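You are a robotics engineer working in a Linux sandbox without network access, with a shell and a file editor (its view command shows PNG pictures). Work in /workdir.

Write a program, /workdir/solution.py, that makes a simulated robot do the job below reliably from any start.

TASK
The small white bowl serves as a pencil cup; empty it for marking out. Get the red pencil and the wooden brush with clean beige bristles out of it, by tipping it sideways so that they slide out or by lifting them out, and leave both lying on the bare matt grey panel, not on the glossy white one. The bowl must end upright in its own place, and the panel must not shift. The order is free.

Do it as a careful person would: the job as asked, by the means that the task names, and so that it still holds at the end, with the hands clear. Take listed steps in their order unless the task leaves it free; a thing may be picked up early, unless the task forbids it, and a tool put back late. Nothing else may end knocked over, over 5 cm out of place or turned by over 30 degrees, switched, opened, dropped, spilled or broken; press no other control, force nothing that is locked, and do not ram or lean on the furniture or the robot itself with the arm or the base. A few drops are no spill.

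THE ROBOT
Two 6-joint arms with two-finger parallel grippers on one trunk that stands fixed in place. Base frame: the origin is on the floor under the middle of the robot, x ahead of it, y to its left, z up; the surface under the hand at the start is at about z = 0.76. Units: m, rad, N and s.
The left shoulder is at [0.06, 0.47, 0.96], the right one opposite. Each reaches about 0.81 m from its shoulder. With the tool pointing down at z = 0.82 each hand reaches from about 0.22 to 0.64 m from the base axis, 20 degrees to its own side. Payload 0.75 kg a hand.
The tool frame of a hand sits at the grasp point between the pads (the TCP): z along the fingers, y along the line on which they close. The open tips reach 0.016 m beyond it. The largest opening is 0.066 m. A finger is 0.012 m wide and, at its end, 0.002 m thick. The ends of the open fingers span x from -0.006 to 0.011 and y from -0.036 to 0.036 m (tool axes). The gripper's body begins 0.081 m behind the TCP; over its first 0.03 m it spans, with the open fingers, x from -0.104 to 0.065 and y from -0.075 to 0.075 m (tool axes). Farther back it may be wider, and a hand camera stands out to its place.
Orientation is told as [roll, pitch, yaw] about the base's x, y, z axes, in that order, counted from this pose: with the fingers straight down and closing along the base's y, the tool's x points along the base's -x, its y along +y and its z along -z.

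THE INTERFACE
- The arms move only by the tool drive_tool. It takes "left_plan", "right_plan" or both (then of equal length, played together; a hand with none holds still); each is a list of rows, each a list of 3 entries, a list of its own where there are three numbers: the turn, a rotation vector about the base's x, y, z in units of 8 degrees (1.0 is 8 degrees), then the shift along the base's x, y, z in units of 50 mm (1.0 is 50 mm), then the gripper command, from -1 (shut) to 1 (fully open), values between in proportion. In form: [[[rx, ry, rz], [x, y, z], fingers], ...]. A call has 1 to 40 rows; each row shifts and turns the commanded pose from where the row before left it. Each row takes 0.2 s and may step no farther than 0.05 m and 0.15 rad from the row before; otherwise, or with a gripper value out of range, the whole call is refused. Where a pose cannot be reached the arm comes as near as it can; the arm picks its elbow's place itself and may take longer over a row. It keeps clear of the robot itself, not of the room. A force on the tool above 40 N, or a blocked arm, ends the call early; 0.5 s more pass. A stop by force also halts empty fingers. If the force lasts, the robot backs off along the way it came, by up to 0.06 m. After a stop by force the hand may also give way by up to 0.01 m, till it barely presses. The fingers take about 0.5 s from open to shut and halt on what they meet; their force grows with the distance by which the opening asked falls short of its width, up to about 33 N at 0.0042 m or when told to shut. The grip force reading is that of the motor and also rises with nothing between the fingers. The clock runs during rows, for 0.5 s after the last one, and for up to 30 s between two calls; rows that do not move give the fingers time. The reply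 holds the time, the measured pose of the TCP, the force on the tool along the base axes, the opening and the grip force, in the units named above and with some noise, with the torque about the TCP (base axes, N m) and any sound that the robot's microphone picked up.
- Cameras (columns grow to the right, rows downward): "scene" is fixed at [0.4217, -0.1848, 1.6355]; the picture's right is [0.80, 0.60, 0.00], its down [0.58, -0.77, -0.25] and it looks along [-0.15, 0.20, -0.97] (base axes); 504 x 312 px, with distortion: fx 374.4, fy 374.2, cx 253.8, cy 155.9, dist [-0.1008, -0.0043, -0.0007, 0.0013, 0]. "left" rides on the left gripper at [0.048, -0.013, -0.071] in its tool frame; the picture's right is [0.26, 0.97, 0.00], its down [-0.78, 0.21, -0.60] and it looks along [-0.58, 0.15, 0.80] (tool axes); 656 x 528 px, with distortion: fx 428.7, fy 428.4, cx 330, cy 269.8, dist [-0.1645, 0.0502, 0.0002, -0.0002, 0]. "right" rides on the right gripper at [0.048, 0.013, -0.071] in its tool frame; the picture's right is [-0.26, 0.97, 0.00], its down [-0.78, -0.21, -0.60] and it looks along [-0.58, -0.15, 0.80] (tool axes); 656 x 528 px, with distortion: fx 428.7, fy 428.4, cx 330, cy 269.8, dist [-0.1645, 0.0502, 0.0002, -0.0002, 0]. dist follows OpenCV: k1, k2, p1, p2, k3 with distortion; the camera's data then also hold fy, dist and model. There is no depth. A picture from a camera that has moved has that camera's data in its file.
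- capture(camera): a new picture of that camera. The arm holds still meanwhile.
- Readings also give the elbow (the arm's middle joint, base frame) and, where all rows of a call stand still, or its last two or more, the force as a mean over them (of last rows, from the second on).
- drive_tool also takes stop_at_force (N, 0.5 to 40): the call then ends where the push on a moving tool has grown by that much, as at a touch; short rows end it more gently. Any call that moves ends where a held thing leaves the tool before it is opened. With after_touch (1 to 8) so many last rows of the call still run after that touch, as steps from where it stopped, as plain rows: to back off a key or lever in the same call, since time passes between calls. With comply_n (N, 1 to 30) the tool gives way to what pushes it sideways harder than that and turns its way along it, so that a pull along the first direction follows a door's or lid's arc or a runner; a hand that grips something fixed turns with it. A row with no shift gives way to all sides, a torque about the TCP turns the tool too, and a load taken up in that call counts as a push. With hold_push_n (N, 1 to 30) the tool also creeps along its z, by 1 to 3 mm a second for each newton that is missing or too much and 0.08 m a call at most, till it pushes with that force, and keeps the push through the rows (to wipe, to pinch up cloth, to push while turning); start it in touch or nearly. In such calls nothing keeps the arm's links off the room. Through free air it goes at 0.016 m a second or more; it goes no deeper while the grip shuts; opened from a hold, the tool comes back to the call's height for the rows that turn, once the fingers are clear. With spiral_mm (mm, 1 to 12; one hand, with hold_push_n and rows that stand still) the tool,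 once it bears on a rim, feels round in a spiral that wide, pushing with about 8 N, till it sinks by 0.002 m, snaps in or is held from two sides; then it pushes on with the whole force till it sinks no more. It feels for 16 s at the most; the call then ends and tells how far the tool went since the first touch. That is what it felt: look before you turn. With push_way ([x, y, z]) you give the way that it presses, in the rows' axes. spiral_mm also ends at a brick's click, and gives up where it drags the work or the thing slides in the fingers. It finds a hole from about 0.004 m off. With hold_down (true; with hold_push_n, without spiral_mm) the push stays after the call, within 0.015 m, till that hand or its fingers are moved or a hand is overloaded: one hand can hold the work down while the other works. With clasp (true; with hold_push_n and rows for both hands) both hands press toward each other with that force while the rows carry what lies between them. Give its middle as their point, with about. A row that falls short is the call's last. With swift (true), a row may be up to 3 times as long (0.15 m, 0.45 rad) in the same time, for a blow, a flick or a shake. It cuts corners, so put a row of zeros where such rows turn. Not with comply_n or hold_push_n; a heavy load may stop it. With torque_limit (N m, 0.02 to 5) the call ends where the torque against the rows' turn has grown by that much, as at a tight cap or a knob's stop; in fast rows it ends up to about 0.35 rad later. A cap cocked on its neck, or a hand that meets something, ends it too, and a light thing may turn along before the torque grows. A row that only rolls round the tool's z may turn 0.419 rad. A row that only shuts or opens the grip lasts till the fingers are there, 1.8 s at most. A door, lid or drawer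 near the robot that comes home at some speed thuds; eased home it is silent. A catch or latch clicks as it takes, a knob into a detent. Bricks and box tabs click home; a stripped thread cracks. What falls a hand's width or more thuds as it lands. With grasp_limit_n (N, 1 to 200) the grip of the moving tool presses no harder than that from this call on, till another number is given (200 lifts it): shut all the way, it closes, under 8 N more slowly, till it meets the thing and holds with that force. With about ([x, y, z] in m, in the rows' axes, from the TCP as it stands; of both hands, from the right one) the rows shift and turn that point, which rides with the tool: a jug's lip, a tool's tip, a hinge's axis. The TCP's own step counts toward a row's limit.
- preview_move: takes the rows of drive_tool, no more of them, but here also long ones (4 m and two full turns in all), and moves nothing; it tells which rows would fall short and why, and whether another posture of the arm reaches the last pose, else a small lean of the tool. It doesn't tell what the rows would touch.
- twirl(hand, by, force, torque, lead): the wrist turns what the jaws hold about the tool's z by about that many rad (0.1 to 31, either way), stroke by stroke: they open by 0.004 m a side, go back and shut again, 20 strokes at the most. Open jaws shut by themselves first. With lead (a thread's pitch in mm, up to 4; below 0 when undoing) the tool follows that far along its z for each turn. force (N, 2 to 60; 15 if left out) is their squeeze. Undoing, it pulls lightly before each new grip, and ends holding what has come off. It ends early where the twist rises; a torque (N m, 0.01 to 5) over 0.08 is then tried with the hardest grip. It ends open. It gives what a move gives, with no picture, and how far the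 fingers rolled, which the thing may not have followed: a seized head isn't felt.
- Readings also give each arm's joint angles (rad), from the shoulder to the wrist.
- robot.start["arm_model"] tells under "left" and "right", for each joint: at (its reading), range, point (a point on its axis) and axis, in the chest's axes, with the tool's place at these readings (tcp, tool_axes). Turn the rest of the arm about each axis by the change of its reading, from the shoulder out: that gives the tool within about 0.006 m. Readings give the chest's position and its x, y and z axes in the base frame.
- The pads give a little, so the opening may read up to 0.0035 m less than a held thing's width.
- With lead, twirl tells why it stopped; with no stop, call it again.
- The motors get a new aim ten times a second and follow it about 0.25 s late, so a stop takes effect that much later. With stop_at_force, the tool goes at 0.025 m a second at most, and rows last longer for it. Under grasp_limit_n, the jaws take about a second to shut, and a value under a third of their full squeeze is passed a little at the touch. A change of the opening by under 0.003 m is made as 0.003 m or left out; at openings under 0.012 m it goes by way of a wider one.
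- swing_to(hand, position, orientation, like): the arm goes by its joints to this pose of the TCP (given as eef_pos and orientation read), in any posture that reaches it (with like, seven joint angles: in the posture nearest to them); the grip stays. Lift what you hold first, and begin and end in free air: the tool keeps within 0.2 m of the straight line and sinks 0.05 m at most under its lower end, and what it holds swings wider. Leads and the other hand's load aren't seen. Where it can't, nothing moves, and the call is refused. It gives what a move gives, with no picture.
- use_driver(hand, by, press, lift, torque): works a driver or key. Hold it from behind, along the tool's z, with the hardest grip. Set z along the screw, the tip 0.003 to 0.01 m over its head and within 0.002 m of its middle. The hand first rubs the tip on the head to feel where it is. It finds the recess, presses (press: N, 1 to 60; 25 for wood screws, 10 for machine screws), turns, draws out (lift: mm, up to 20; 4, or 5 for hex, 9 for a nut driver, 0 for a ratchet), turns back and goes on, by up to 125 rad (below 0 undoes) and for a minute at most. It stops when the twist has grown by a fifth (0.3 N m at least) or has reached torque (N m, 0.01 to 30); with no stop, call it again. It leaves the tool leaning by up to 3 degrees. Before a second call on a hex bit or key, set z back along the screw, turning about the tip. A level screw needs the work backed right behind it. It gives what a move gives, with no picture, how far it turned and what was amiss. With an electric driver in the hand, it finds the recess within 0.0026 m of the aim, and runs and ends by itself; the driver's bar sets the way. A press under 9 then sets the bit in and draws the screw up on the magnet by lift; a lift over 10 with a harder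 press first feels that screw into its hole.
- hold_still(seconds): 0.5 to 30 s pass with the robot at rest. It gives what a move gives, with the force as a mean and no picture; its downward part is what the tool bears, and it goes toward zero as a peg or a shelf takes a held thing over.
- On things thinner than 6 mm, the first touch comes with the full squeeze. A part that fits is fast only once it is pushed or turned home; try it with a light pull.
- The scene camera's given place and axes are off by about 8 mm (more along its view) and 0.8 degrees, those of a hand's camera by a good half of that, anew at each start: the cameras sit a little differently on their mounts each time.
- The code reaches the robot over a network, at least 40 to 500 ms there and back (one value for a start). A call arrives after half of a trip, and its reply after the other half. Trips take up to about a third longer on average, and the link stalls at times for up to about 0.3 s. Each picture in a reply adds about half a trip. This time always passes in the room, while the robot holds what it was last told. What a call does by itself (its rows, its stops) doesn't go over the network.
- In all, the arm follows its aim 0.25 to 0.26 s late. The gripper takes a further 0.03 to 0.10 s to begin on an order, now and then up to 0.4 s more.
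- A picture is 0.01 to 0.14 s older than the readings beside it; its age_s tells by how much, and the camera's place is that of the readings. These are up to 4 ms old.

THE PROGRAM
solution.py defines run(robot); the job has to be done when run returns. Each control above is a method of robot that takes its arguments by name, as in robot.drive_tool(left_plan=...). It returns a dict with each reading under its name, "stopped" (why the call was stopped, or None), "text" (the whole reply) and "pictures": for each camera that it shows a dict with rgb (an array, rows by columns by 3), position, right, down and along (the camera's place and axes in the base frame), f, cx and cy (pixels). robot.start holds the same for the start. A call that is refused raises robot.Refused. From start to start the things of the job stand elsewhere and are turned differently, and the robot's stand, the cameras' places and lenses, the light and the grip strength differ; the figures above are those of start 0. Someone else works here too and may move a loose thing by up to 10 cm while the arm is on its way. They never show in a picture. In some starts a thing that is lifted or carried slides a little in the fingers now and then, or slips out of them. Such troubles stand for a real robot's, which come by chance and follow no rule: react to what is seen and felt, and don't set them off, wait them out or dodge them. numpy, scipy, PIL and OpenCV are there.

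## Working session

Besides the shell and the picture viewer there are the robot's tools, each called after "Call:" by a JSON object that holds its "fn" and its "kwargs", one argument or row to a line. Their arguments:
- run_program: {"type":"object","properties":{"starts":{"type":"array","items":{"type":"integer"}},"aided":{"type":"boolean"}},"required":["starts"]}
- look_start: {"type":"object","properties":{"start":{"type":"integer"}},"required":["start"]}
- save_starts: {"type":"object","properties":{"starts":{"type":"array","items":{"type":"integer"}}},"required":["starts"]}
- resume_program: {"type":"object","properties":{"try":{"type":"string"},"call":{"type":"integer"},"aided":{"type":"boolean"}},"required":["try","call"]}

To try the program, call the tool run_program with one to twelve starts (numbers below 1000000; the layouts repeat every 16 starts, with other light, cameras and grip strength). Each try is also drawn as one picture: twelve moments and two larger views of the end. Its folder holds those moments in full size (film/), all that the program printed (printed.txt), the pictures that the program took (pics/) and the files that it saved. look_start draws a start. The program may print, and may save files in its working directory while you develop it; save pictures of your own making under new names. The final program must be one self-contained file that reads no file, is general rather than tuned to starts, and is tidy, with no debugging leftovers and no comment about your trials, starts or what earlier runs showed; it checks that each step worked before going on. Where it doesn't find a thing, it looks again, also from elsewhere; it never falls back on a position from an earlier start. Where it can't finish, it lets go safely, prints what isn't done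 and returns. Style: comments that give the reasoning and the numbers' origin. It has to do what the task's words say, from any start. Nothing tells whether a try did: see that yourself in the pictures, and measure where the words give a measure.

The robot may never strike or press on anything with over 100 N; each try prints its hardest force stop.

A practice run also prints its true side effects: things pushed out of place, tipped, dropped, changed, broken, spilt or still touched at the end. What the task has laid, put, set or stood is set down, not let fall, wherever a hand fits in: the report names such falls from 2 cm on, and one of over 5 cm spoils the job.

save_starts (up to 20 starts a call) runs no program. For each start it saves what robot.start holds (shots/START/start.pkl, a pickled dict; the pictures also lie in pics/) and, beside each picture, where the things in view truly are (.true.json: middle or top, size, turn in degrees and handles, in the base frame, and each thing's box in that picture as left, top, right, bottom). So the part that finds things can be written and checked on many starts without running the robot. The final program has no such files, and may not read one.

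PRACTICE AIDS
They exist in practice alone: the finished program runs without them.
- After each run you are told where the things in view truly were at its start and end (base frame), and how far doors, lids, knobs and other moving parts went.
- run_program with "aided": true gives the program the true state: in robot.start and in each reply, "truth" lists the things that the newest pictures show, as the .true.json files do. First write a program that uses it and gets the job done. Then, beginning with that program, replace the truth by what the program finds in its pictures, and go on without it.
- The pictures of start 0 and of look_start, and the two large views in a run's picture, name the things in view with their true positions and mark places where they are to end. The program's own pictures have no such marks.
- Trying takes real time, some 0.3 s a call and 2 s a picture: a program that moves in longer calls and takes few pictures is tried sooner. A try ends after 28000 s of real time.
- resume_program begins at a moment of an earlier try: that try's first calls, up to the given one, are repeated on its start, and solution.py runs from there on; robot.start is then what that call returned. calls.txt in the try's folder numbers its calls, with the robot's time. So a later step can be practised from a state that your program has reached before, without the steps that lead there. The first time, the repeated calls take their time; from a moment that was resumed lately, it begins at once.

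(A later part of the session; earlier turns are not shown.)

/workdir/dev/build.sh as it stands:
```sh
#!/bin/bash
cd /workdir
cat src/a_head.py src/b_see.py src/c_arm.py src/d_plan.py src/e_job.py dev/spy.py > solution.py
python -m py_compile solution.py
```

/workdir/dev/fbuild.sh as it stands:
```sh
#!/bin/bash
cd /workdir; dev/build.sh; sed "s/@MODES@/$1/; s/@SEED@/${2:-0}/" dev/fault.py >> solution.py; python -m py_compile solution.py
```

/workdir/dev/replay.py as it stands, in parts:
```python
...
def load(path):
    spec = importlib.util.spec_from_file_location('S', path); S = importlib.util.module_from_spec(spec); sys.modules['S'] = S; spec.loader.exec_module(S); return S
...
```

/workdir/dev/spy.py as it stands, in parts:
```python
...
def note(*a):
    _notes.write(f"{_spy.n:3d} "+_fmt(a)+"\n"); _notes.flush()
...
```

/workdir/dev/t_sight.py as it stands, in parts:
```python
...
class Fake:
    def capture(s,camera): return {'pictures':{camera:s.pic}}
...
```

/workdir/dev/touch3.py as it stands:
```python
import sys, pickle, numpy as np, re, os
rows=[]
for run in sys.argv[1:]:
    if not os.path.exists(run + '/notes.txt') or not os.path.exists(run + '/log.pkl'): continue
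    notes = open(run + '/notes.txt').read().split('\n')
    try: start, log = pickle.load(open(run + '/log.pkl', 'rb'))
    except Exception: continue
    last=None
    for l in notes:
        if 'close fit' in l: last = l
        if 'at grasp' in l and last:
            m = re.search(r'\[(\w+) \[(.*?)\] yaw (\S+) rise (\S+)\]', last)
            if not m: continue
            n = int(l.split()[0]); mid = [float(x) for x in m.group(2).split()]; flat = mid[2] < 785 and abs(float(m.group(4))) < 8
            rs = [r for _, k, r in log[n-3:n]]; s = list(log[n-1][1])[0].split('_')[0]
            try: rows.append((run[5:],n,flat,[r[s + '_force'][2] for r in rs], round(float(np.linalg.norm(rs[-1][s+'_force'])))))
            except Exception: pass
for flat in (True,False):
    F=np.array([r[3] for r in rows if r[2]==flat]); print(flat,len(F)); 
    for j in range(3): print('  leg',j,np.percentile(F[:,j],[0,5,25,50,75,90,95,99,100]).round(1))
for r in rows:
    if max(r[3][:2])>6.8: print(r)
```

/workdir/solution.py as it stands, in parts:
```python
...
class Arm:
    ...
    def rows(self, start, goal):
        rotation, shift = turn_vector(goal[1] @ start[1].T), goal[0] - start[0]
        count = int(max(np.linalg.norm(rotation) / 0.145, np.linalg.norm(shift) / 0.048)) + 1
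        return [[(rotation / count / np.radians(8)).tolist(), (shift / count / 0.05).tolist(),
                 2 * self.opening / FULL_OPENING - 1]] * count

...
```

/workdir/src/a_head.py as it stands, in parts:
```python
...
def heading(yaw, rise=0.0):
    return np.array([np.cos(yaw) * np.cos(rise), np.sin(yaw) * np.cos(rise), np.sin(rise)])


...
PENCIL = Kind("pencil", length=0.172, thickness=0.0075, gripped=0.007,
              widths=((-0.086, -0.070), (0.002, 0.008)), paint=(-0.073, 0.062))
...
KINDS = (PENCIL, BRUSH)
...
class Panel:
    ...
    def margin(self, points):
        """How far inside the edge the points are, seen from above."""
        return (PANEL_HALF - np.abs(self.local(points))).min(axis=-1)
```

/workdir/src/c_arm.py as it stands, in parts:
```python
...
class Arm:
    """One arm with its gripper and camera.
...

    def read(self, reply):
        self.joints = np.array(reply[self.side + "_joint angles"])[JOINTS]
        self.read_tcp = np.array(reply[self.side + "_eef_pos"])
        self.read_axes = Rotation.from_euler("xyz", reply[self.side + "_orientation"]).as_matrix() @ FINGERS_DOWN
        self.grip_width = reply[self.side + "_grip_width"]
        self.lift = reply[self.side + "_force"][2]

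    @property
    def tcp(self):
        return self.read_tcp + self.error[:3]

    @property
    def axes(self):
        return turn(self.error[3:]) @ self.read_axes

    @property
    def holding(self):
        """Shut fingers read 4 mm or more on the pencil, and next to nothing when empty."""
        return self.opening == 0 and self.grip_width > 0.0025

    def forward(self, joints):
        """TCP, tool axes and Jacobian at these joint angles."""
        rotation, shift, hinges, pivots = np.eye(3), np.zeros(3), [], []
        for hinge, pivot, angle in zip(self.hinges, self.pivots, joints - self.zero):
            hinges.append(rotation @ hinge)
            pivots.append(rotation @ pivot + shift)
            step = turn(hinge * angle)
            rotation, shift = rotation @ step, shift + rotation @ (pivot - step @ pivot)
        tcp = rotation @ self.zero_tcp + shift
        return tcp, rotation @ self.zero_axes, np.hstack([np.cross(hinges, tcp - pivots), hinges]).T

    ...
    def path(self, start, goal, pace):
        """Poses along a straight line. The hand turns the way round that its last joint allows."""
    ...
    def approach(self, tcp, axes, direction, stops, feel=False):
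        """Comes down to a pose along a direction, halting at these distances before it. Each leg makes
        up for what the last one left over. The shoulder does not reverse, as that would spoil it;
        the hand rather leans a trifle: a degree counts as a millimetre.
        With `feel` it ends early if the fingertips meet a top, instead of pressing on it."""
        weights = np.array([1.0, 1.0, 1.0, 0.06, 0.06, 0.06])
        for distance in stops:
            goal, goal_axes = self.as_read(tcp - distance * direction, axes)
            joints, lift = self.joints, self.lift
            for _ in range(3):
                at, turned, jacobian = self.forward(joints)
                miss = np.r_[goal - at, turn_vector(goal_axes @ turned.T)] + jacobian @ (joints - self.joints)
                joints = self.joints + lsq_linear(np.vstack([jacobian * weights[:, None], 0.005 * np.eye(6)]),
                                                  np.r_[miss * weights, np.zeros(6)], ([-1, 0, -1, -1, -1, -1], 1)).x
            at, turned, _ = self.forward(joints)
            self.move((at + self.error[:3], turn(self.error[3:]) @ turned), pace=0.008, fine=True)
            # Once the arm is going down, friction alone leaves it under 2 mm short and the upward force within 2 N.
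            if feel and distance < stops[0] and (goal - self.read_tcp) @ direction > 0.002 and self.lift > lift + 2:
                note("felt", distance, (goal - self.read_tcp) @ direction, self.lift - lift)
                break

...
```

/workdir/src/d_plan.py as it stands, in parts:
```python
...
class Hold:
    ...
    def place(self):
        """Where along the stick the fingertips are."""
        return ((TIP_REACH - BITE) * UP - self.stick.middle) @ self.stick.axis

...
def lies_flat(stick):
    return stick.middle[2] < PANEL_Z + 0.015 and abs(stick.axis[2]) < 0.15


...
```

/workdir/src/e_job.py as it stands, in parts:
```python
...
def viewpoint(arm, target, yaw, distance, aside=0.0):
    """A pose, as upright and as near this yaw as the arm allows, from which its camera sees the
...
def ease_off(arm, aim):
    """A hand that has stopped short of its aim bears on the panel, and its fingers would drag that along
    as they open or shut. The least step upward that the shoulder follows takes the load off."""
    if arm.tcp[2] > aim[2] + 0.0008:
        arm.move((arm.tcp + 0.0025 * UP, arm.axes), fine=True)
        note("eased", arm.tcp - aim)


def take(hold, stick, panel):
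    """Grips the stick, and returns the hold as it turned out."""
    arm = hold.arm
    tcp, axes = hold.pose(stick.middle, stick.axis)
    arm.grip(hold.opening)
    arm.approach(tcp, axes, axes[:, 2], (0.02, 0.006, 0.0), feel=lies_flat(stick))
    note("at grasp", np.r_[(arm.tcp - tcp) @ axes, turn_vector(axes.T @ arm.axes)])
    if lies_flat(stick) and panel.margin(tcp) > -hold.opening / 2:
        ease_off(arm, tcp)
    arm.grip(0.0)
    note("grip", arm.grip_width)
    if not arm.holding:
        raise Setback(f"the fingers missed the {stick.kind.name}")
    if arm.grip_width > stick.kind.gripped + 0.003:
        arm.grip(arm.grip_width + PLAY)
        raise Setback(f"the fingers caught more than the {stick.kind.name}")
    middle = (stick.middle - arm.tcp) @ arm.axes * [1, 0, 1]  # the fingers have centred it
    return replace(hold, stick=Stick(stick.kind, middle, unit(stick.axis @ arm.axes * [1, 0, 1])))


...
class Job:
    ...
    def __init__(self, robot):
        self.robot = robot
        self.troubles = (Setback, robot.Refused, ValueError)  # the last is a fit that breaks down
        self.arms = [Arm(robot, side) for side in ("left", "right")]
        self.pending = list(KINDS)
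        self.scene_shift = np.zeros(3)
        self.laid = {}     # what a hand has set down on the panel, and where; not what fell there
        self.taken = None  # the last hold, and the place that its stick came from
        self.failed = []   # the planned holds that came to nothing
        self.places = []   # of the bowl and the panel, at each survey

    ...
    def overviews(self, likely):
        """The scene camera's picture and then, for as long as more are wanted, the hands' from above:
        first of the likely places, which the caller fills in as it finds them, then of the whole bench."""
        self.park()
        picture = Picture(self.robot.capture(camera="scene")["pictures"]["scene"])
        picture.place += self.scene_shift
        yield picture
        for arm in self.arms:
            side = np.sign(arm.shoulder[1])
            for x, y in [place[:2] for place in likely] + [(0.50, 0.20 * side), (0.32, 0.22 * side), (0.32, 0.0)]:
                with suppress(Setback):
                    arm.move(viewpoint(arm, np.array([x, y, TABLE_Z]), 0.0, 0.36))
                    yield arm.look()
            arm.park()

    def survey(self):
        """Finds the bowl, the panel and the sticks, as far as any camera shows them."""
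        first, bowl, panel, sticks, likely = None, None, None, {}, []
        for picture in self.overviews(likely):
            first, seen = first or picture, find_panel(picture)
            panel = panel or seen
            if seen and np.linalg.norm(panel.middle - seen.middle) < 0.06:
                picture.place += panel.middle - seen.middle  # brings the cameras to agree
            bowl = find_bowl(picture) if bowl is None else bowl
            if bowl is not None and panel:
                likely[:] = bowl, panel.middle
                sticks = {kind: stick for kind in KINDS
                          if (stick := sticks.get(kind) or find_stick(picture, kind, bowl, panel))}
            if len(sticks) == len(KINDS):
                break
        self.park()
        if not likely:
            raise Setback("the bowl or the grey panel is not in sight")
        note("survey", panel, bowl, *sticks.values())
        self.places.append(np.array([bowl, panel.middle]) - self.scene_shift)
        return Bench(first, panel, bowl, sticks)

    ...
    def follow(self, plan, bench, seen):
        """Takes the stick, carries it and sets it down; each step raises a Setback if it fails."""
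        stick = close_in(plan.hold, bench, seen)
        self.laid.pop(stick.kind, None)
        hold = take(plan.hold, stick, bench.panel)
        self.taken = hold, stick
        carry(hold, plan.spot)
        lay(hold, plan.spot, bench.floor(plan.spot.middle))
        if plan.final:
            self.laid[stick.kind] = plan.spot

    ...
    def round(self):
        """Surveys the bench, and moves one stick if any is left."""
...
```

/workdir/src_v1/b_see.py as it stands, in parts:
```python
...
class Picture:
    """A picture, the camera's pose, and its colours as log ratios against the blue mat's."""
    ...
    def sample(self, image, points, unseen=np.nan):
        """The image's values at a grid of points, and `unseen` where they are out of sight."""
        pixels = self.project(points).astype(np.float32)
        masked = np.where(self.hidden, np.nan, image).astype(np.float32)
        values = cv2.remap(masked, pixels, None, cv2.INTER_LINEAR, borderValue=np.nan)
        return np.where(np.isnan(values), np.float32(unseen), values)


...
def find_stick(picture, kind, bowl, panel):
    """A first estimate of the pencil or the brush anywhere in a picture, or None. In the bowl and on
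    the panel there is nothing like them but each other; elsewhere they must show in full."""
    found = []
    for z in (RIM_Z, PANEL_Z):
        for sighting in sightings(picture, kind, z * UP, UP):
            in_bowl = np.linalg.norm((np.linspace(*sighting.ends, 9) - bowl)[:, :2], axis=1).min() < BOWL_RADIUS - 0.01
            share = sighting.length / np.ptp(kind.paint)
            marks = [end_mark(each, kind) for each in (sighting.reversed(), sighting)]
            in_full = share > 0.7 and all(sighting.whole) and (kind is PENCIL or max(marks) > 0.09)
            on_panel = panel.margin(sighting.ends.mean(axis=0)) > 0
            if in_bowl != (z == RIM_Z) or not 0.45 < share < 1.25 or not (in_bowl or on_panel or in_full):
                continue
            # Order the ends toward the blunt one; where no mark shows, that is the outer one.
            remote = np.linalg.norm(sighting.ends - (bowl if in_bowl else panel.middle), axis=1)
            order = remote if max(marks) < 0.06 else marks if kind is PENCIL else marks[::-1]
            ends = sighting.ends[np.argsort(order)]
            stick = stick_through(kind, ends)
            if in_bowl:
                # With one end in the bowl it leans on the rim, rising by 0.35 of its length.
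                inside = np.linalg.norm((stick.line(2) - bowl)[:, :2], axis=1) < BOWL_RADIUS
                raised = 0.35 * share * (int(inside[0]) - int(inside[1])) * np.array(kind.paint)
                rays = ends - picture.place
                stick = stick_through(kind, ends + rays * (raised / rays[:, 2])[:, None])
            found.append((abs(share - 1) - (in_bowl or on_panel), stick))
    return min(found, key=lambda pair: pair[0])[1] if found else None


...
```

View /workdir/view/fb2.png

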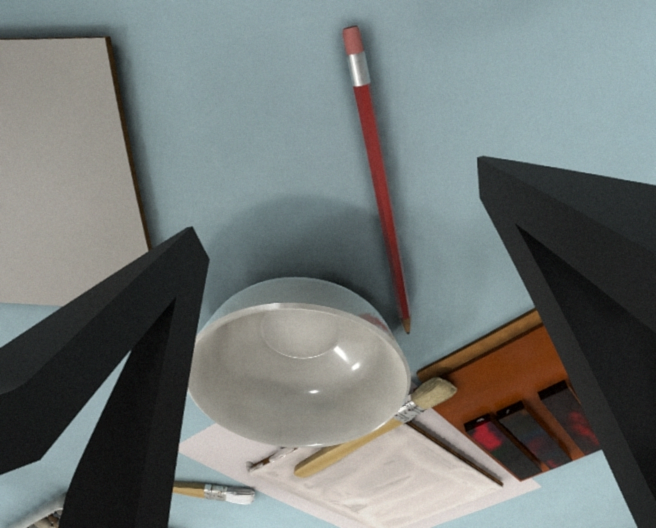

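```bash
cd /workdir && python - <<'E'
import re
def sub(f,a,b):
    s=open(f).read(); assert s.count(a)==1,(f,a,s.count(a)); open(f,'w').write(s.replace(a,b))
sub('src/b_see.py','''    the panel there is nothing like them but each other; elsewhere they must show in full."""''',
'''    the panel there is nothing like them but each other. Elsewhere red blotches on the slats and the
    white panel's brown side look alike, so there a stick must show in full length and width, with its mark."""''')
sub('src/b_see.py','''            in_full = share > 0.7 and all(sighting.whole) and (kind is PENCIL or max(marks) > 0.09)
''','''            # The scene camera blurs the eraser, but the blotches as well.
            marked = max(marks) > 0.09 or (kind is PENCIL and picture.tcp is None)
            in_full = share > 0.7 and all(sighting.whole) and sighting.width > 0.5 * max(kind.widths[1]) and marked
''')
sub('src/c_arm.py','''    def forward(self, joints):''','''    @property
    def bears(self):
        """Whether the fingertips press on something. Friction alone reads up to 7 N upward on the way down."""
        return self.lift > 7.2

    def forward(self, joints):''')
sub('src/c_arm.py','''            joints, lift = self.joints, self.lift
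''','''            joints = self.joints
''')
sub('src/c_arm.py','''            # Once the arm is going down, friction alone leaves it under 2 mm short and the upward force within 2 N.
            if feel and distance < stops[0] and (goal - self.read_tcp) @ direction > 0.002 and self.lift > lift + 2:
                note("felt", distance, (goal - self.read_tcp) @ direction, self.lift - lift)
''','''            if feel and distance < stops[0] and self.bears:
                note("felt", distance, (goal - self.read_tcp) @ direction, self.lift)
''')
sub('src/e_job.py','''    """A hand that has stopped short of its aim bears on the panel, and its fingers would drag that along
    as they open or shut. The least step upward that the shoulder follows takes the load off."""''',
'''    """A hand that has stopped short of its aim bears on the top. As they open or shut, its fingers would scrape
    over that, or drag the panel along. The least step upward that the shoulder follows takes the load off."""''')
sub('src/e_job.py','''    if lies_flat(stick) and panel.margin(tcp) > -hold.opening / 2:''','''    if lies_flat(stick) and (arm.bears or panel.margin(tcp) > -hold.opening / 2):''')
E
dev/build.sh
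cat > dev/t_cover.py <<'E'
import sys, pickle, numpy as np
sys.path.insert(0,'.'); import solution as S
from scipy import ndimage
class R: pass
rng=np.random.default_rng(0)
def views(arm, places):
    out=[]
    for x,y in places:
        try: tcp,axes=S.viewpoint(arm,np.array([x,y,S.TABLE_Z]),0.0,0.36)
        except S.Setback: continue
        P=S.copy(arm.pic); P.place=tcp+axes@arm.mount; P.axes=axes@arm.mount_axes; out.append(P)
    return out
N=4000
mid=np.c_[rng.uniform(0.2,0.6,N),rng.uniform(-0.36,0.36,N),np.full(N,0.764)]; yaw=rng.uniform(0,2*np.pi,N)
lines=mid[:,None]+S.heading(yaw,0*yaw).T[:,None]*np.linspace(-0.09,0.09,9)[:,None]
def seen(P):
    free=~ndimage.binary_dilation(P.hidden,iterations=6,border_value=1)
    return (P.sample(free,lines,0.0)>0.5).all(axis=1)
for run in sys.argv[1:]:
    start,log=pickle.load(open(run+'/log.pkl','rb')); r=R(); r.start=start
    arms=[S.Arm(r,s) for s in ('left','right')]
    for a in arms: a.pic=S.Picture(start['pictures'][a.side])
    for name,fixed in dict(now=[(0.50,0.20),(0.32,0.22),(0.32,0.0)], more=[(0.32,0.0),(0.50,0.0),(0.50,0.22),(0.32,0.22)], six=[(0.30,0.0),(0.48,0.0),(0.48,0.14),(0.48,0.28),(0.30,0.28),(0.30,0.14)]).items():
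        cnt=np.zeros(N)
        for a in arms:
            side=np.sign(a.shoulder[1]); vs=views(a,[(x,y*side) for x,y in fixed])
            for P in vs: cnt+=seen(P)
        print(run,name,'>=1: %.3f  >=2: %.3f'%((cnt>0).mean(),(cnt>1).mean()), np.round(np.percentile(mid[cnt==0][:,:2],[10,50,90],axis=0),2).tolist() if (cnt==0).any() else '')
E
python dev/t_cover.py runs/034_start143 runs/034_start69
```

```text
runs/034_start143 now >=1: 0.888  >=2: 0.511 [[0.21, -0.34], [0.32, -0.07], [0.38, 0.34]]
runs/034_start143 more >=1: 0.907  >=2: 0.546 [[0.21, -0.34], [0.31, -0.08], [0.36, 0.34]]
runs/034_start143 six >=1: 0.981  >=2: 0.792 [[0.21, -0.3], [0.29, -0.1], [0.33, 0.28]]
runs/034_start69 now >=1: 0.857  >=2: 0.475 [[0.22, -0.34], [0.32, -0.09], [0.38, 0.32]]
runs/034_start69 more >=1: 0.877  >=2: 0.510 [[0.21, -0.34], [0.3, -0.1], [0.36, 0.3]]
runs/034_start69 six >=1: 0.971  >=2: 0.749 [[0.21, -0.34], [0.29, -0.11], [0.32, 0.22]]
```

```bash
cd /workdir && python - <<'E'
def sub(f,a,b):
    s=open(f).read(); assert s.count(a)==1,(f,a,s.count(a)); open(f,'w').write(s.replace(a,b))
f='src/e_job.py'
sub(f,'''        self.laid = {}     # what a hand has set down on the panel, and where; not what fell there
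''','''        self.expected = {}  # where each stick was last seen or was being carried to
        self.laid = {}     # what a hand has set down on the panel, and where; not what fell there
''')
sub(f,'''        self.expected = {}  # where each stick was last seen or was being carried to
        self.laid = {}     # what a hand has set down on the panel, and where; not what fell there
        self.taken = None  # the last hold, and the place that its stick came from
        self.failed = []   # the planned holds that came to nothing
        self.places = []   # of the bowl and the panel, at each survey
''','''        self.sought = {}   # where to look first for a stick that the scene camera does not show
        self.laid = {}     # what a hand has set down on the panel, and where; not what fell there
        self.taken = None  # the last hold, and the place that its stick came from
        self.failed = []   # the planned holds that came to nothing
        self.places = []   # of the bowl and the panel, at each survey
''')
sub(f,'''            side = np.sign(arm.shoulder[1])
            for x, y in [place[:2] for place in likely] + [(0.50, 0.20 * side), (0.32, 0.22 * side), (0.32, 0.0)]:
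''','''            # The views overlap by a stick's length, so that one of them shows it whole.
            sweep = product((0.30, 0.48), np.sign(arm.shoulder[1]) * np.array([0.0, 0.14, 0.28]))
            for x, y in [place[:2] for place in likely] + list(sweep):
''')
sub(f,'''                likely[:] = bowl, panel.middle
                sticks = {kind: stick for kind in KINDS
                          if (stick := sticks.get(kind) or find_stick(picture, kind, bowl, panel))}
''','''                sticks = {kind: stick for kind in KINDS
                          if (stick := sticks.get(kind) or find_stick(picture, kind, bowl, panel))}
                likely[:] = [place for kind, place in self.sought.items() if kind not in sticks] + [bowl, panel.middle]
''')
sub(f,'''        self.places.append(np.array([bowl, panel.middle]) - self.scene_shift)
''','''        self.sought.update({kind: stick.middle for kind, stick in sticks.items()})
        self.places.append(np.array([bowl, panel.middle]) - self.scene_shift)
''')
sub(f,'''        self.taken = hold, stick
''','''        self.taken, self.sought[stick.kind] = (hold, stick), plan.spot.middle
''')
E
dev/fbuild.sh E; awk 'length>120{print FILENAME": "FNR}' src/*.py
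```

```text
(no output)
```

Call:
{"fn": "run_program", "kwargs": {
  "starts": [143,117,16,100],
  "aided": true
}}

```text
start 143: the program ran to its end; ended at 357 s after 185 calls; force stops 0; side effects: none; picture: runs/035_start143/film.png
truly, at the start (base frame, m): pencil middle [0.435, 0.149, 0.81], turned -90.0 degrees; bare panel top [0.415, -0.138, 0.768], turned 33.0 degrees; paint brush middle [0.46, 0.149, 0.809], turned -93.0 degrees; bare panel middle [0.415, -0.138, 0.764], turned 35.0 degrees; small bowl middle [0.45, 0.11, 0.786], turned -90.0 degrees; unpainted slat middle [0.58, 0.35, 0.764], turned -89.0 degrees; unpainted slat middle [0.586, 0.398, 0.764], turned -90.0 degrees; painted board middle [0.655, -0.064, 0.764], turned -91.0 degrees; unpainted slat middle [0.58, 0.446, 0.764], turned -87.0 degrees; red-tipped slat middle [0.677, -0.132, 0.772], turned -92.0 degrees; blue-dabbed slat middle [0.681, -0.105, 0.772], turned -91.0 degrees; red-streaked slat middle [0.682, -0.072, 0.772], turned -92.0 degrees; pink-and-green slat middle [0.682, -0.038, 0.772], turned -90.0 degrees; paper sheet middle [0.65, -0.25, 0.76], its own corners [[0.502, -0.145, 0.76], [0.502, -0.355, 0.761], [0.798, -0.355, 0.761], [0.798, -0.145, 0.76]], 100% lying open; red-blotched slat middle [0.682, -0.009, 0.772], turned -88.0 degrees; glued panel middle [0.657, -0.243, 0.764], turned -88.0 degrees
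truly, at the end (base frame, m): pencil middle [0.437, -0.128, 0.772], turned -76.0 degrees; bare panel top [0.415, -0.138, 0.768], turned 33.0 degrees; paint brush middle [0.395, -0.153, 0.772], turned -76.0 degrees; veined round pebble middle [0.491, -0.54, 0.767], turned 66.0 degrees; small long pebble middle [0.5, -0.528, 0.766], turned -166.0 degrees; round pebble middle [0.5, -0.556, 0.769], turned -29.0 degrees; chipped pebble middle [0.506, -0.54, 0.768], turned 111.0 degrees; small veined angular pebble middle [0.515, -0.53, 0.767], turned 22.0 degrees; speckled round pebble middle [0.5, -0.573, 0.767], turned -142.0 degrees; small veined round pebble middle [0.499, -0.587, 0.767], turned -80.0 degrees; large angular pebble middle [0.529, -0.541, 0.771], turned -136.0 degrees; veined angular pebble middle [0.519, -0.564, 0.767], turned 40.0 degrees; speckled long pebble middle [0.512, -0.579, 0.766], turned 34.0 degrees; speckled round pebble middle [0.5, -0.605, 0.767], turned 147.0 degrees; speckled round pebble middle [0.515, -0.594, 0.77], turned -163.0 degrees; round pebble middle [0.495, -0.624, 0.77], turned 125.0 degrees
Setback: the brush has moved
The pencil lies on the grey panel.
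The brush lies on the grey panel.

start 117: the program ran to its end; ended at 195 s after 107 calls; force stops 0; side effects: none; picture: runs/035_start117/film.png
truly, at the start (base frame, m): pencil middle [0.485, 0.199, 0.81], turned -90.0 degrees; bare panel top [0.419, -0.128, 0.768], turned -112.0 degrees; paint brush middle [0.51, 0.199, 0.809], turned -93.0 degrees; bare panel middle [0.419, -0.128, 0.764], turned -110.0 degrees; small bowl middle [0.5, 0.16, 0.786], turned -90.0 degrees; unpainted slat middle [0.63, 0.4, 0.764], turned -89.0 degrees; unpainted slat middle [0.636, 0.448, 0.764], turned -90.0 degrees; unpainted slat middle [0.63, 0.496, 0.764], turned -87.0 degrees; glue brush middle [0.59, -0.363, 0.764], turned 38.0 degrees; paper sheet middle [0.7, -0.2, 0.76], its own corners [[0.551, -0.095, 0.76], [0.551, -0.305, 0.761], [0.848, -0.305, 0.761], [0.848, -0.095, 0.76]], 100% lying open; glued panel middle [0.707, -0.193, 0.764], turned -88.0 degrees; painted board middle [0.705, -0.014, 0.764], turned -91.0 degrees; red-tipped slat middle [0.727, -0.082, 0.772], turned -92.0 degrees
truly, at the end (base frame, m): pencil middle [0.405, -0.153, 0.772], turned 139.0 degrees; bare panel top [0.418, -0.127, 0.768], turned -111.0 degrees; paint brush middle [0.434, -0.098, 0.772], turned -40.0 degrees; veined round pebble middle [0.541, -0.49, 0.767], turned 66.0 degrees; round pebble middle [0.55, -0.506, 0.769], turned -29.0 degrees; small long pebble middle [0.55, -0.478, 0.766], turned -166.0 degrees; speckled round pebble middle [0.549, -0.523, 0.767], turned -142.0 degrees; chipped pebble middle [0.556, -0.49, 0.768], turned 111.0 degrees; small veined round pebble middle [0.549, -0.537, 0.767], turned -80.0 degrees; speckled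 round pebble middle [0.55, -0.555, 0.767], turned 147.0 degrees; small veined angular pebble middle [0.565, -0.48, 0.767], turned 22.0 degrees; round pebble middle [0.545, -0.574, 0.77], turned 125.0 degrees; speckled long pebble middle [0.562, -0.53, 0.766], turned 34.0 degrees; veined angular pebble middle [0.568, -0.514, 0.767], turned 40.0 degrees; speckled round pebble middle [0.565, -0.544, 0.77], turned -163.0 degrees; large angular pebble middle [0.579, -0.491, 0.771], turned -136.0 degrees
The pencil lies on the grey panel.
The brush lies on the grey panel.

start 16: the program ran to its end; ended at 202 s after 106 calls; force stops 0; side effects: none; picture: runs/035_start16/film.png
truly, at the start (base frame, m): pencil middle [0.435, 0.149, 0.81], turned -90.0 degrees; bare panel top [0.348, -0.121, 0.768], turned -72.0 degrees; paint brush middle [0.46, 0.149, 0.809], turned -93.0 degrees; bare panel middle [0.348, -0.121, 0.764], turned -70.0 degrees; small bowl middle [0.45, 0.11, 0.786], turned -90.0 degrees; painted board middle [0.655, -0.064, 0.764], turned -91.0 degrees; red-streaked slat middle [0.682, -0.072, 0.772], turned -92.0 degrees; pink-and-green slat middle [0.682, -0.039, 0.772], turned -90.0 degrees; blue-dabbed slat middle [0.681, -0.105, 0.772], turned -91.0 degrees; red-tipped slat middle [0.677, -0.132, 0.772], turned -92.0 degrees; red-blotched slat middle [0.682, -0.009, 0.772], turned -88.0 degrees; unpainted slat middle [0.58, 0.35, 0.764], turned -89.0 degrees; paper sheet middle [0.65, -0.25, 0.76], its own corners [[0.501, -0.145, 0.76], [0.501, -0.355, 0.761], [0.798, -0.355, 0.761], [0.798, -0.145, 0.76]], 100% lying open; glued panel middle [0.657, -0.243, 0.764], turned -88.0 degrees; unpainted slat middle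 [0.586, 0.398, 0.764], turned -90.0 degrees
truly, at the end (base frame, m): pencil middle [0.354, -0.141, 0.772], turned 175.0 degrees; bare panel top [0.348, -0.121, 0.768], turned -72.0 degrees; paint brush middle [0.334, -0.086, 0.772], turned 0.0 degrees; veined round pebble middle [0.491, -0.54, 0.767], turned 66.0 degrees; small long pebble middle [0.5, -0.528, 0.766], turned -166.0 degrees; round pebble middle [0.5, -0.556, 0.769], turned -29.0 degrees; chipped pebble middle [0.506, -0.54, 0.768], turned 111.0 degrees; small veined angular pebble middle [0.515, -0.53, 0.767], turned 22.0 degrees; speckled round pebble middle [0.499, -0.573, 0.767], turned -142.0 degrees; small veined round pebble middle [0.499, -0.587, 0.767], turned -80.0 degrees; large angular pebble middle [0.529, -0.541, 0.771], turned -136.0 degrees; veined angular pebble middle [0.518, -0.564, 0.767], turned 40.0 degrees; speckled long pebble middle [0.512, -0.579, 0.766], turned 34.0 degrees; speckled round pebble middle [0.5, -0.605, 0.767], turned 147.0 degrees; speckled round pebble middle [0.515, -0.594, 0.77], turned -163.0 degrees; round pebble middle [0.495, -0.624, 0.77], turned 125.0 degrees
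The pencil lies on the grey panel.
The brush lies on the grey panel.

start 100: the program ran to its end; ended at 450 s after 239 calls; force stops 0; side effects: none; picture: runs/035_start100/film.png
truly, at the start (base frame, m): pencil middle [0.485, 0.199, 0.81], turned -90.0 degrees; bare panel top [0.437, -0.152, 0.768], turned -147.0 degrees; paint brush middle [0.51, 0.199, 0.809], turned -93.0 degrees; bare panel middle [0.437, -0.152, 0.764], turned -145.0 degrees; glue brush middle [0.59, -0.363, 0.764], turned 38.0 degrees; small bowl middle [0.5, 0.16, 0.786], turned -90.0 degrees; paper sheet middle [0.7, -0.2, 0.76], its own corners [[0.552, -0.095, 0.76], [0.552, -0.305, 0.761], [0.849, -0.305, 0.761], [0.849, -0.095, 0.76]], 100% lying open; glued panel middle [0.707, -0.193, 0.764], turned -88.0 degrees; red-tipped slat middle [0.727, -0.082, 0.772], turned -92.0 degrees; painted board middle [0.705, -0.014, 0.764], turned -91.0 degrees; blue-dabbed slat middle [0.731, -0.055, 0.772], turned -91.0 degrees; red-streaked slat middle [0.732, -0.022, 0.772], turned -92.0 degrees; pink-and-green slat middle [0.732, 0.012, 0.772], turned -90.0 degrees; unpainted slat middle [0.63, 0.592, 0.764], turned -91.0 degrees; red-blotched slat middle [0.732, 0.041, 0.772], turned -88.0 degrees; large angular pebble middle [0.579, -0.491, 0.771], turned -136.0 degrees
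truly, at the end (base frame, m): pencil middle [0.452, -0.14, 0.772], turned -75.0 degrees; bare panel top [0.437, -0.152, 0.768], turned -147.0 degrees; paint brush middle [0.409, -0.168, 0.772], turned 106.0 degrees; round pebble middle [0.55, -0.506, 0.769], turned -29.0 degrees; small long pebble middle [0.55, -0.478, 0.766], turned -166.0 degrees; speckled round pebble middle [0.55, -0.523, 0.767], turned -142.0 degrees; chipped pebble middle [0.556, -0.49, 0.768], turned 111.0 degrees; small veined round pebble middle [0.549, -0.537, 0.767], turned -80.0 degrees; speckled round pebble middle [0.55, -0.555, 0.767], turned 147.0 degrees; round pebble middle [0.545, -0.574, 0.77], turned 125.0 degrees; small veined angular pebble middle [0.565, -0.48, 0.767], turned 22.0 degrees; speckled long pebble middle [0.562, -0.529, 0.766], turned 34.0 degrees; veined angular pebble middle [0.569, -0.514, 0.767], turned 40.0 degrees; speckled round pebble middle [0.565, -0.544, 0.77], turned -163.0 degrees; speckled round pebble middle [0.547, -0.596, 0.768], turned -159.0 degrees; large angular pebble middle [0.579, -0.491, 0.771], turned -136.0 degrees
Setback: the left arm stopped: stopped in row 7 (left hand): the held thing left the tool; the commanded pose is now the measured one
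Setback: the pencil is no longer under the hand
Setback: the left arm stopped: stopped in row 8 (left hand): the held thing left the tool; the commanded pose is now the measured one
The pencil lies on the grey panel.
The brush lies on the grey panel.
```

```bash
cd /workdir && for r in runs/035_start*; do echo == $r; grep -E 'felt|eased|at grasp|grip |SETBACK|STOPPED|SOUND|bare panel|cpu' $r/notes.txt | cut -c1-150; done; python dev/touch3.py runs/035*
```

```text
== runs/035_start100
 10    TRUE bare panel [ 437. -152.  764.] -145.0 0 [0.76, 0.768]
 26 at grasp [-1.1 -0.1 -1. ] [ 0.14  0.13 -0.19]
 27 grip 0.0136
 28 STOPPED stopped in row 7 (left hand): the held thing left the tool; the commanded pose is now the measured one time: 47.6 | left_eef_pos: [0.5074,
 28 SETBACK Setback('the left arm stopped: stopped in row 7 (left hand): the held thing left the tool; the commanded pose is now the measured one')
 51 at grasp [-0.4  0.3  0.3] [-0.02 -0.15  0.63]
 52 grip 0.0055
 59 eased [ 1.9 -4.4  6.8]
 81 SETBACK Setback('the pencil is no longer under the hand')
103 felt 0.0000 0.0035 10.7
103 at grasp [-0.4  1.9 -3.5] [-0.18 -0.17 -0.11]
104 eased [-0.6  0.1  3.9]
105 grip 0.0055
135 felt 0.0000 0.0022 12.4
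135 at grasp [ 0.2  0.  -2.2] [-0.1  -0.14 -0.17]
136 eased [-0.   0.1  2.3]
137 grip 0.0059
168 at grasp [ 0.4 -0.6  1.8] [ 0.08 -0.01 -0.4 ]
169 grip 0.0143
170 STOPPED stopped in row 8 (left hand): the held thing left the tool; the commanded pose is now the measured one time: 312.5 | left_eef_pos: [0.502,
170 SETBACK Setback('the left arm stopped: stopped in row 8 (left hand): the held thing left the tool; the commanded pose is now the measured one')
193 felt 0.0000 0.0001 7.6
193 at grasp [ 0.3 -0.6 -0.1] [ 0.14 -0.07 -0.12]
194 grip 0.0128
224 at grasp [ 0.  -0.8 -1.4] [ 0.3  -0.16 -0.18]
225 grip 0.0128
239 cpu 41.8
== runs/035_start117
  7    TRUE bare panel [ 419. -128.  764.] -110.0 0 [0.76, 0.768]
 26 at grasp [-0.4  0.8 -1.2] [-0.54 -0.03  0.34]
 27 grip 0.0143
 43    TRUE bare panel [ 418. -127.  764.] -109.0 0 [0.76, 0.768]
 57 at grasp [-0.6  0.6 -0.1] [-0.07  0.18  0.13]
 58 grip 0.0049
 65 eased [-1.4  1.6  1.5]
 91 felt 0.0000 0.0051 13.9
 91 at grasp [ 0.  -0.8 -5.1] [ 0.01 -0.26  0.28]
 92 eased [ 1.  -0.4  5.3]
 93 grip 0.0054
107 cpu 16.6
== runs/035_start143
  7    TRUE bare panel [ 415. -138.  764.] 35.0 0 [0.76, 0.768]
 26 at grasp [-0.1  0.2  0.5] [-0.15 -0.23 -0.07]
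 27 grip 0.0134
 55 SETBACK Setback('the brush has moved')
 77 at grasp [-0.1  0.5 -0.9] [-0.16 -0.08 -0.27]
 78 grip 0.0061
108 at grasp [-0.5 -0.6 -1. ] [-0.04  0.14  0.27]
109 grip 0.0054
139 at grasp [-0.8  0.5 -0.9] [-0.14 -0.15  0.42]
140 grip 0.0150
170 at grasp [-0.1 -0.1 -0.4] [ 0.1   0.29 -0.58]
171 grip 0.0128
185 cpu 30.7
== runs/035_start16
  5    TRUE bare panel [ 348. -121.  764.] -70.0 0 [0.76, 0.768]
 26 at grasp [0.2 0.3 1.3] [ 0.01 -0.06  0.18]
 27 grip 0.0148
 57 at grasp [-0.1  0.2  1.5] [-0.02 -0.11  0.18]
 58 grip 0.0048
 90 felt 0.0000 0.0025 11.5
 90 at grasp [ 0.4  0.6 -2.5] [-0.12  0.22 -0.11]
 91 eased [0.7 0.6 3.3]
 92 grip 0.0060
106 cpu 16.8
True 9
  leg 0 [2.9 3.  5.  5.1 5.3 5.5 5.7 5.9 5.9]
  leg 1 [3.9 4.3 4.9 5.  5.4 5.9 6.4 6.8 6.9]
  leg 2 [ 4.4  4.6  5.6  7.6 11.5 12.7 13.3 13.8 13.9]
False 9
  leg 0 [3.  3.1 3.6 4.6 4.8 5.3 5.4 5.6 5.6]
  leg 1 [2.7 3.4 4.7 5.  5.4 5.9 6.  6.2 6.2]
  leg 2 [3.9 4.  4.6 4.7 5.4 6.3 6.4 6.6 6.6]
('035_start117', 91, True, [5.1, 6.9, 13.9], 25)
```

```bash
cd /workdir && dev/build.sh && cat >> solution.py <<'E'

_lay, _drive, _on = lay, Arm.drive, [0]
def lay(hold, spot, floor):
    _on[0] = 1
    _lay(hold, spot, floor)
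    raise SystemExit
def drive(self, rows):
    for part in ([rows[i:i+2] for i in range(0, len(rows), 2)] if _on[0] == 2 else [rows]):
        _drive(self, part)
        if _on[0]:
            r = self.robot.capture(camera=self.side)
            note('step', self.tcp, self.lift, self.grip_width, [str((t['name'], t['centre'], t['yaw'], t.get('tilt'), t.get('foot_top_z'))) for t in r.get('truth', []) if t['name'] in ('paint brush', 'bare panel') and 'centre' in t])
Arm.drive = drive
_run2 = run
def run(robot):
    try: _run2(robot)
    except SystemExit: pass
E
```

```text
(no output)
```

Call:
{"fn": "run_program", "kwargs": {
  "starts": [117,133],
  "aided": true
}}

```text
start 117: the program ran to its end; ended at 54 s after 40 calls; force stops 0; side effects: none; picture: runs/036_start117/film.png
truly, at the start (base frame, m): pencil middle [0.485, 0.199, 0.81], turned -90.0 degrees; bare panel top [0.419, -0.128, 0.768], turned -112.0 degrees; paint brush middle [0.51, 0.199, 0.809], turned -93.0 degrees; bare panel middle [0.419, -0.128, 0.764], turned -110.0 degrees; small bowl middle [0.5, 0.16, 0.786], turned -90.0 degrees; unpainted slat middle [0.63, 0.4, 0.764], turned -89.0 degrees; unpainted slat middle [0.636, 0.448, 0.764], turned -90.0 degrees; unpainted slat middle [0.63, 0.496, 0.764], turned -87.0 degrees; glue brush middle [0.59, -0.363, 0.764], turned 38.0 degrees; paper sheet middle [0.7, -0.2, 0.76], its own corners [[0.551, -0.095, 0.76], [0.551, -0.305, 0.761], [0.848, -0.305, 0.761], [0.848, -0.095, 0.76]], 100% lying open; glued panel middle [0.707, -0.193, 0.764], turned -88.0 degrees; painted board middle [0.705, -0.014, 0.764], turned -91.0 degrees; red-tipped slat middle [0.727, -0.082, 0.772], turned -92.0 degrees
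truly, at the end (base frame, m): pencil middle [0.486, 0.198, 0.81], turned -89.0 degrees; bare panel top [0.419, -0.128, 0.768], turned -112.0 degrees; paint brush middle [0.437, -0.095, 0.772], turned -34.0 degrees; bare panel middle [0.419, -0.128, 0.764], turned -110.0 degrees; small bowl middle [0.501, 0.16, 0.786], turned -89.0 degrees; painted board middle [0.705, -0.014, 0.764], turned -91.0 degrees; paper sheet middle [0.7, -0.2, 0.76], its own corners [[0.551, -0.095, 0.76], [0.551, -0.305, 0.761], [0.848, -0.305, 0.761], [0.848, -0.095, 0.76]], 100% lying open; glued panel middle [0.707, -0.193, 0.764], turned -88.0 degrees; red-tipped slat middle [0.727, -0.082, 0.772], turned -92.0 degrees; glue brush middle [0.59, -0.363, 0.764], turned 38.0 degrees; pink-and-green slat middle [0.732, 0.011, 0.772], turned -90.0 degrees; veined round pebble middle [0.541, -0.49, 0.767], turned 66.0 degrees; red-blotched slat middle [0.733, 0.041, 0.772], turned -88.0 degrees; small long pebble middle [0.55, -0.478, 0.766], turned -166.0 degrees; round pebble middle [0.55, -0.506, 0.769], turned -29.0 degrees; speckled round pebble middle [0.549, -0.523, 0.767], turned -142.0 degrees

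start 133: the program ran to its end; ended at 63 s after 38 calls; force stops 0; side effects: none; picture: runs/036_start133/film.png
truly, at the start (base frame, m): pencil middle [0.485, 0.199, 0.81], turned -90.0 degrees; bare panel top [0.419, -0.128, 0.768], turned -112.0 degrees; paint brush middle [0.51, 0.199, 0.809], turned -93.0 degrees; small bowl middle [0.5, 0.16, 0.786], turned -90.0 degrees; bare panel middle [0.419, -0.128, 0.764], turned -110.0 degrees; unpainted slat middle [0.63, 0.4, 0.764], turned -89.0 degrees; unpainted slat middle [0.636, 0.448, 0.764], turned -90.0 degrees
truly, at the end (base frame, m): pencil middle [0.486, 0.199, 0.81], turned -90.0 degrees; bare panel top [0.418, -0.129, 0.768], turned -112.0 degrees; paint brush middle [0.431, -0.102, 0.772], turned -40.0 degrees; bare panel middle [0.418, -0.129, 0.764], turned -110.0 degrees; small bowl middle [0.501, 0.16, 0.786], turned -90.0 degrees; paper sheet middle [0.7, -0.2, 0.76], its own corners [[0.551, -0.095, 0.76], [0.551, -0.305, 0.761], [0.848, -0.305, 0.761], [0.848, -0.095, 0.76]], 100% lying open; painted board middle [0.705, -0.014, 0.764], turned -91.0 degrees; glued panel middle [0.707, -0.193, 0.764], turned -88.0 degrees; red-tipped slat middle [0.727, -0.082, 0.772], turned -92.0 degrees; blue-dabbed slat middle [0.731, -0.055, 0.772], turned -91.0 degrees; glue brush middle [0.59, -0.363, 0.764], turned 38.0 degrees; red-streaked slat middle [0.732, -0.022, 0.772], turned -92.0 degrees; pink-and-green slat middle [0.732, 0.011, 0.772], turned -90.0 degrees; veined round pebble middle [0.541, -0.49, 0.767], turned 66.0 degrees; small long pebble middle [0.55, -0.478, 0.766], turned -166.0 degrees; round pebble middle [0.55, -0.506, 0.769], turned -29.0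 degrees
```

```bash
cd /workdir && for r in runs/036_start*; do echo == $r; grep -E 'plan|step|release|eased| panel' $r/notes.txt | cut -c1-250; ls $r/pics | tail -8; done
```

```text
== runs/036_start117
  5 plan [left c=3.7 final=True s=-6 way=1 lean=-30 -> [bru [440.8 -76.3 772. ] yaw 152.0 rise 0.0]]
  7    TRUE bare panel [ 419. -128.  764.] -110.0 0 [0.76, 0.768]
  9 panel [panel [ 420.4 -133.3] yaw 69.8] [0.  0.  0.2] [-1.66  3.13  0.  ]
 15 plan [left c=3.8 final=True s=-11 way=1 lean=-35 -> [bru [432.8 -99.5 772. ] yaw 144.8 rise 0.0]]
 28 step [ 436.5 -100.3  813.3] 2.6 0.0138 ('paint brush', [0.431, -0.088, 0.806], -34.0, 2, [0.8, 0.813]) ('bare panel', [0.419, -0.128, 0.764], -110.0, 0, [0.76, 0.768])
 30 step [ 442.7 -105.2  803.5] 4.9 0.0138 ('paint brush', [0.437, -0.093, 0.796], -34.0, 2, [0.79, 0.803]) ('bare panel', [0.419, -0.128, 0.764], -110.0, 0, [0.76, 0.768])
 32 step [ 442.5 -103.7  794. ] 4.7 0.0138 ('paint brush', [0.437, -0.092, 0.787], -33.0, 2, [0.781, 0.793]) ('bare panel', [0.419, -0.128, 0.764], -110.0, 0, [0.76, 0.768])
 34 step [ 442.2 -106.3  790.8] 4.2 0.0138 ('paint brush', [0.437, -0.094, 0.784], -33.0, 1, [0.778, 0.789]) ('bare panel', [0.419, -0.128, 0.764], -110.0, 0, [0.76, 0.768])
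 34 at release [ 1.4 -1.1  2.2] [bru [ 434.2 -100.7  784.7] yaw 145.1 rise -0.4]
 36 step [ 441.4 -106.4  790.5] 3.0 0.0138 ('paint brush', [0.437, -0.095, 0.783], -34.0, 1, [0.778, 0.789]) ('bare panel', [0.419, -0.128, 0.764], -110.0, 0, [0.76, 0.768])
 36 eased [ 0.6 -1.2  1.9]
 38 step [ 441.4 -106.1  790.3] 3.3 0.0259 ('paint brush', [0.437, -0.095, 0.772], -34.0, 0, [0.767, 0.777]) ('bare panel', [0.419, -0.128, 0.764], -110.0, 0, [0.76, 0.768])
 40 step [423.9 -96.7 815.1] -7.1 0.0259 ('paint brush', [0.437, -0.095, 0.772], -34.0, 0, [0.767, 0.777]) ('bare panel', [0.419, -0.128, 0.764], -110.0, 0, [0.76, 0.768])
041_left.json
041_left.png
043_left.json
043_left.png
045_left.json
045_left.png
048_left.json
048_left.png
== runs/036_start133
  5 plan [left c=4.6 final=False s=-8 way=1 lean=-15 -> [bru [315.  15. 764.] yaw 90.0 rise 0.0]]
  7    TRUE bare panel [ 419. -128.  764.] -110.0 0 [0.76, 0.768]
  9 panel [panel [ 418.4 -133.4] yaw 69.6] [0.  0.  2.1] [-2.23  3.16  0.01]
 15 plan [left c=4.0 final=True s=-11 way=1 lean=-35 -> [bru [ 428.1 -107.2  772. ] yaw 139.6 rise 0.0]]
 28 step [ 433.4 -111.   814.5] 3.1 0.0145 ('paint brush', [0.427, -0.097, 0.804], -40.0, 3, [0.798, 0.81]) ('bare panel', [0.419, -0.128, 0.764], -110.0, 0, [0.76, 0.768])
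 30 step [ 437.6 -114.8  804. ] 5.0 0.0145 ('paint brush', [0.431, -0.101, 0.794], -40.0, 3, [0.788, 0.799]) ('bare panel', [0.419, -0.128, 0.764], -110.0, 0, [0.76, 0.768])
 32 step [ 438.9 -114.7  794. ] 4.4 0.0145 ('paint brush', [0.433, -0.101, 0.784], -39.0, 3, [0.778, 0.789]) ('bare panel', [0.419, -0.128, 0.764], -110.0, 0, [0.76, 0.768])
 34 step [ 438.2 -114.3  787.4] 4.8 0.0145 ('paint brush', [0.432, -0.1, 0.777], -39.0, 3, [0.772, 0.782]) ('bare panel', [0.419, -0.128, 0.764], -110.0, 0, [0.76, 0.768])
 34 at release [ 1.1  0.5 -1.1] [bru [ 429.3 -106.7  780.5] yaw 139.7 rise -0.3]
 36    TRUE bare panel [ 418. -129.  764.] -110.0 0 [0.76, 0.768]
 36 step [ 439.6 -113.6  787.7] 4.5 0.0265 ('paint brush', [0.431, -0.102, 0.772], -40.0, 0, [0.767, 0.777]) ('bare panel', [0.418, -0.129, 0.764], -110.0, 0, [0.76, 0.768])
 38 step [ 424.5 -103.   814. ] -7.4 0.0265 ('paint brush', [0.431, -0.102, 0.772], -40.0, 0, [0.767, 0.777]) ('bare panel', [0.418, -0.129, 0.764], -110.0, 0, [0.76, 0.768])
040_left.json
040_left.png
042_left.json
042_left.png
045_left.json
045_left.png
047_left.json
047_left.png
```

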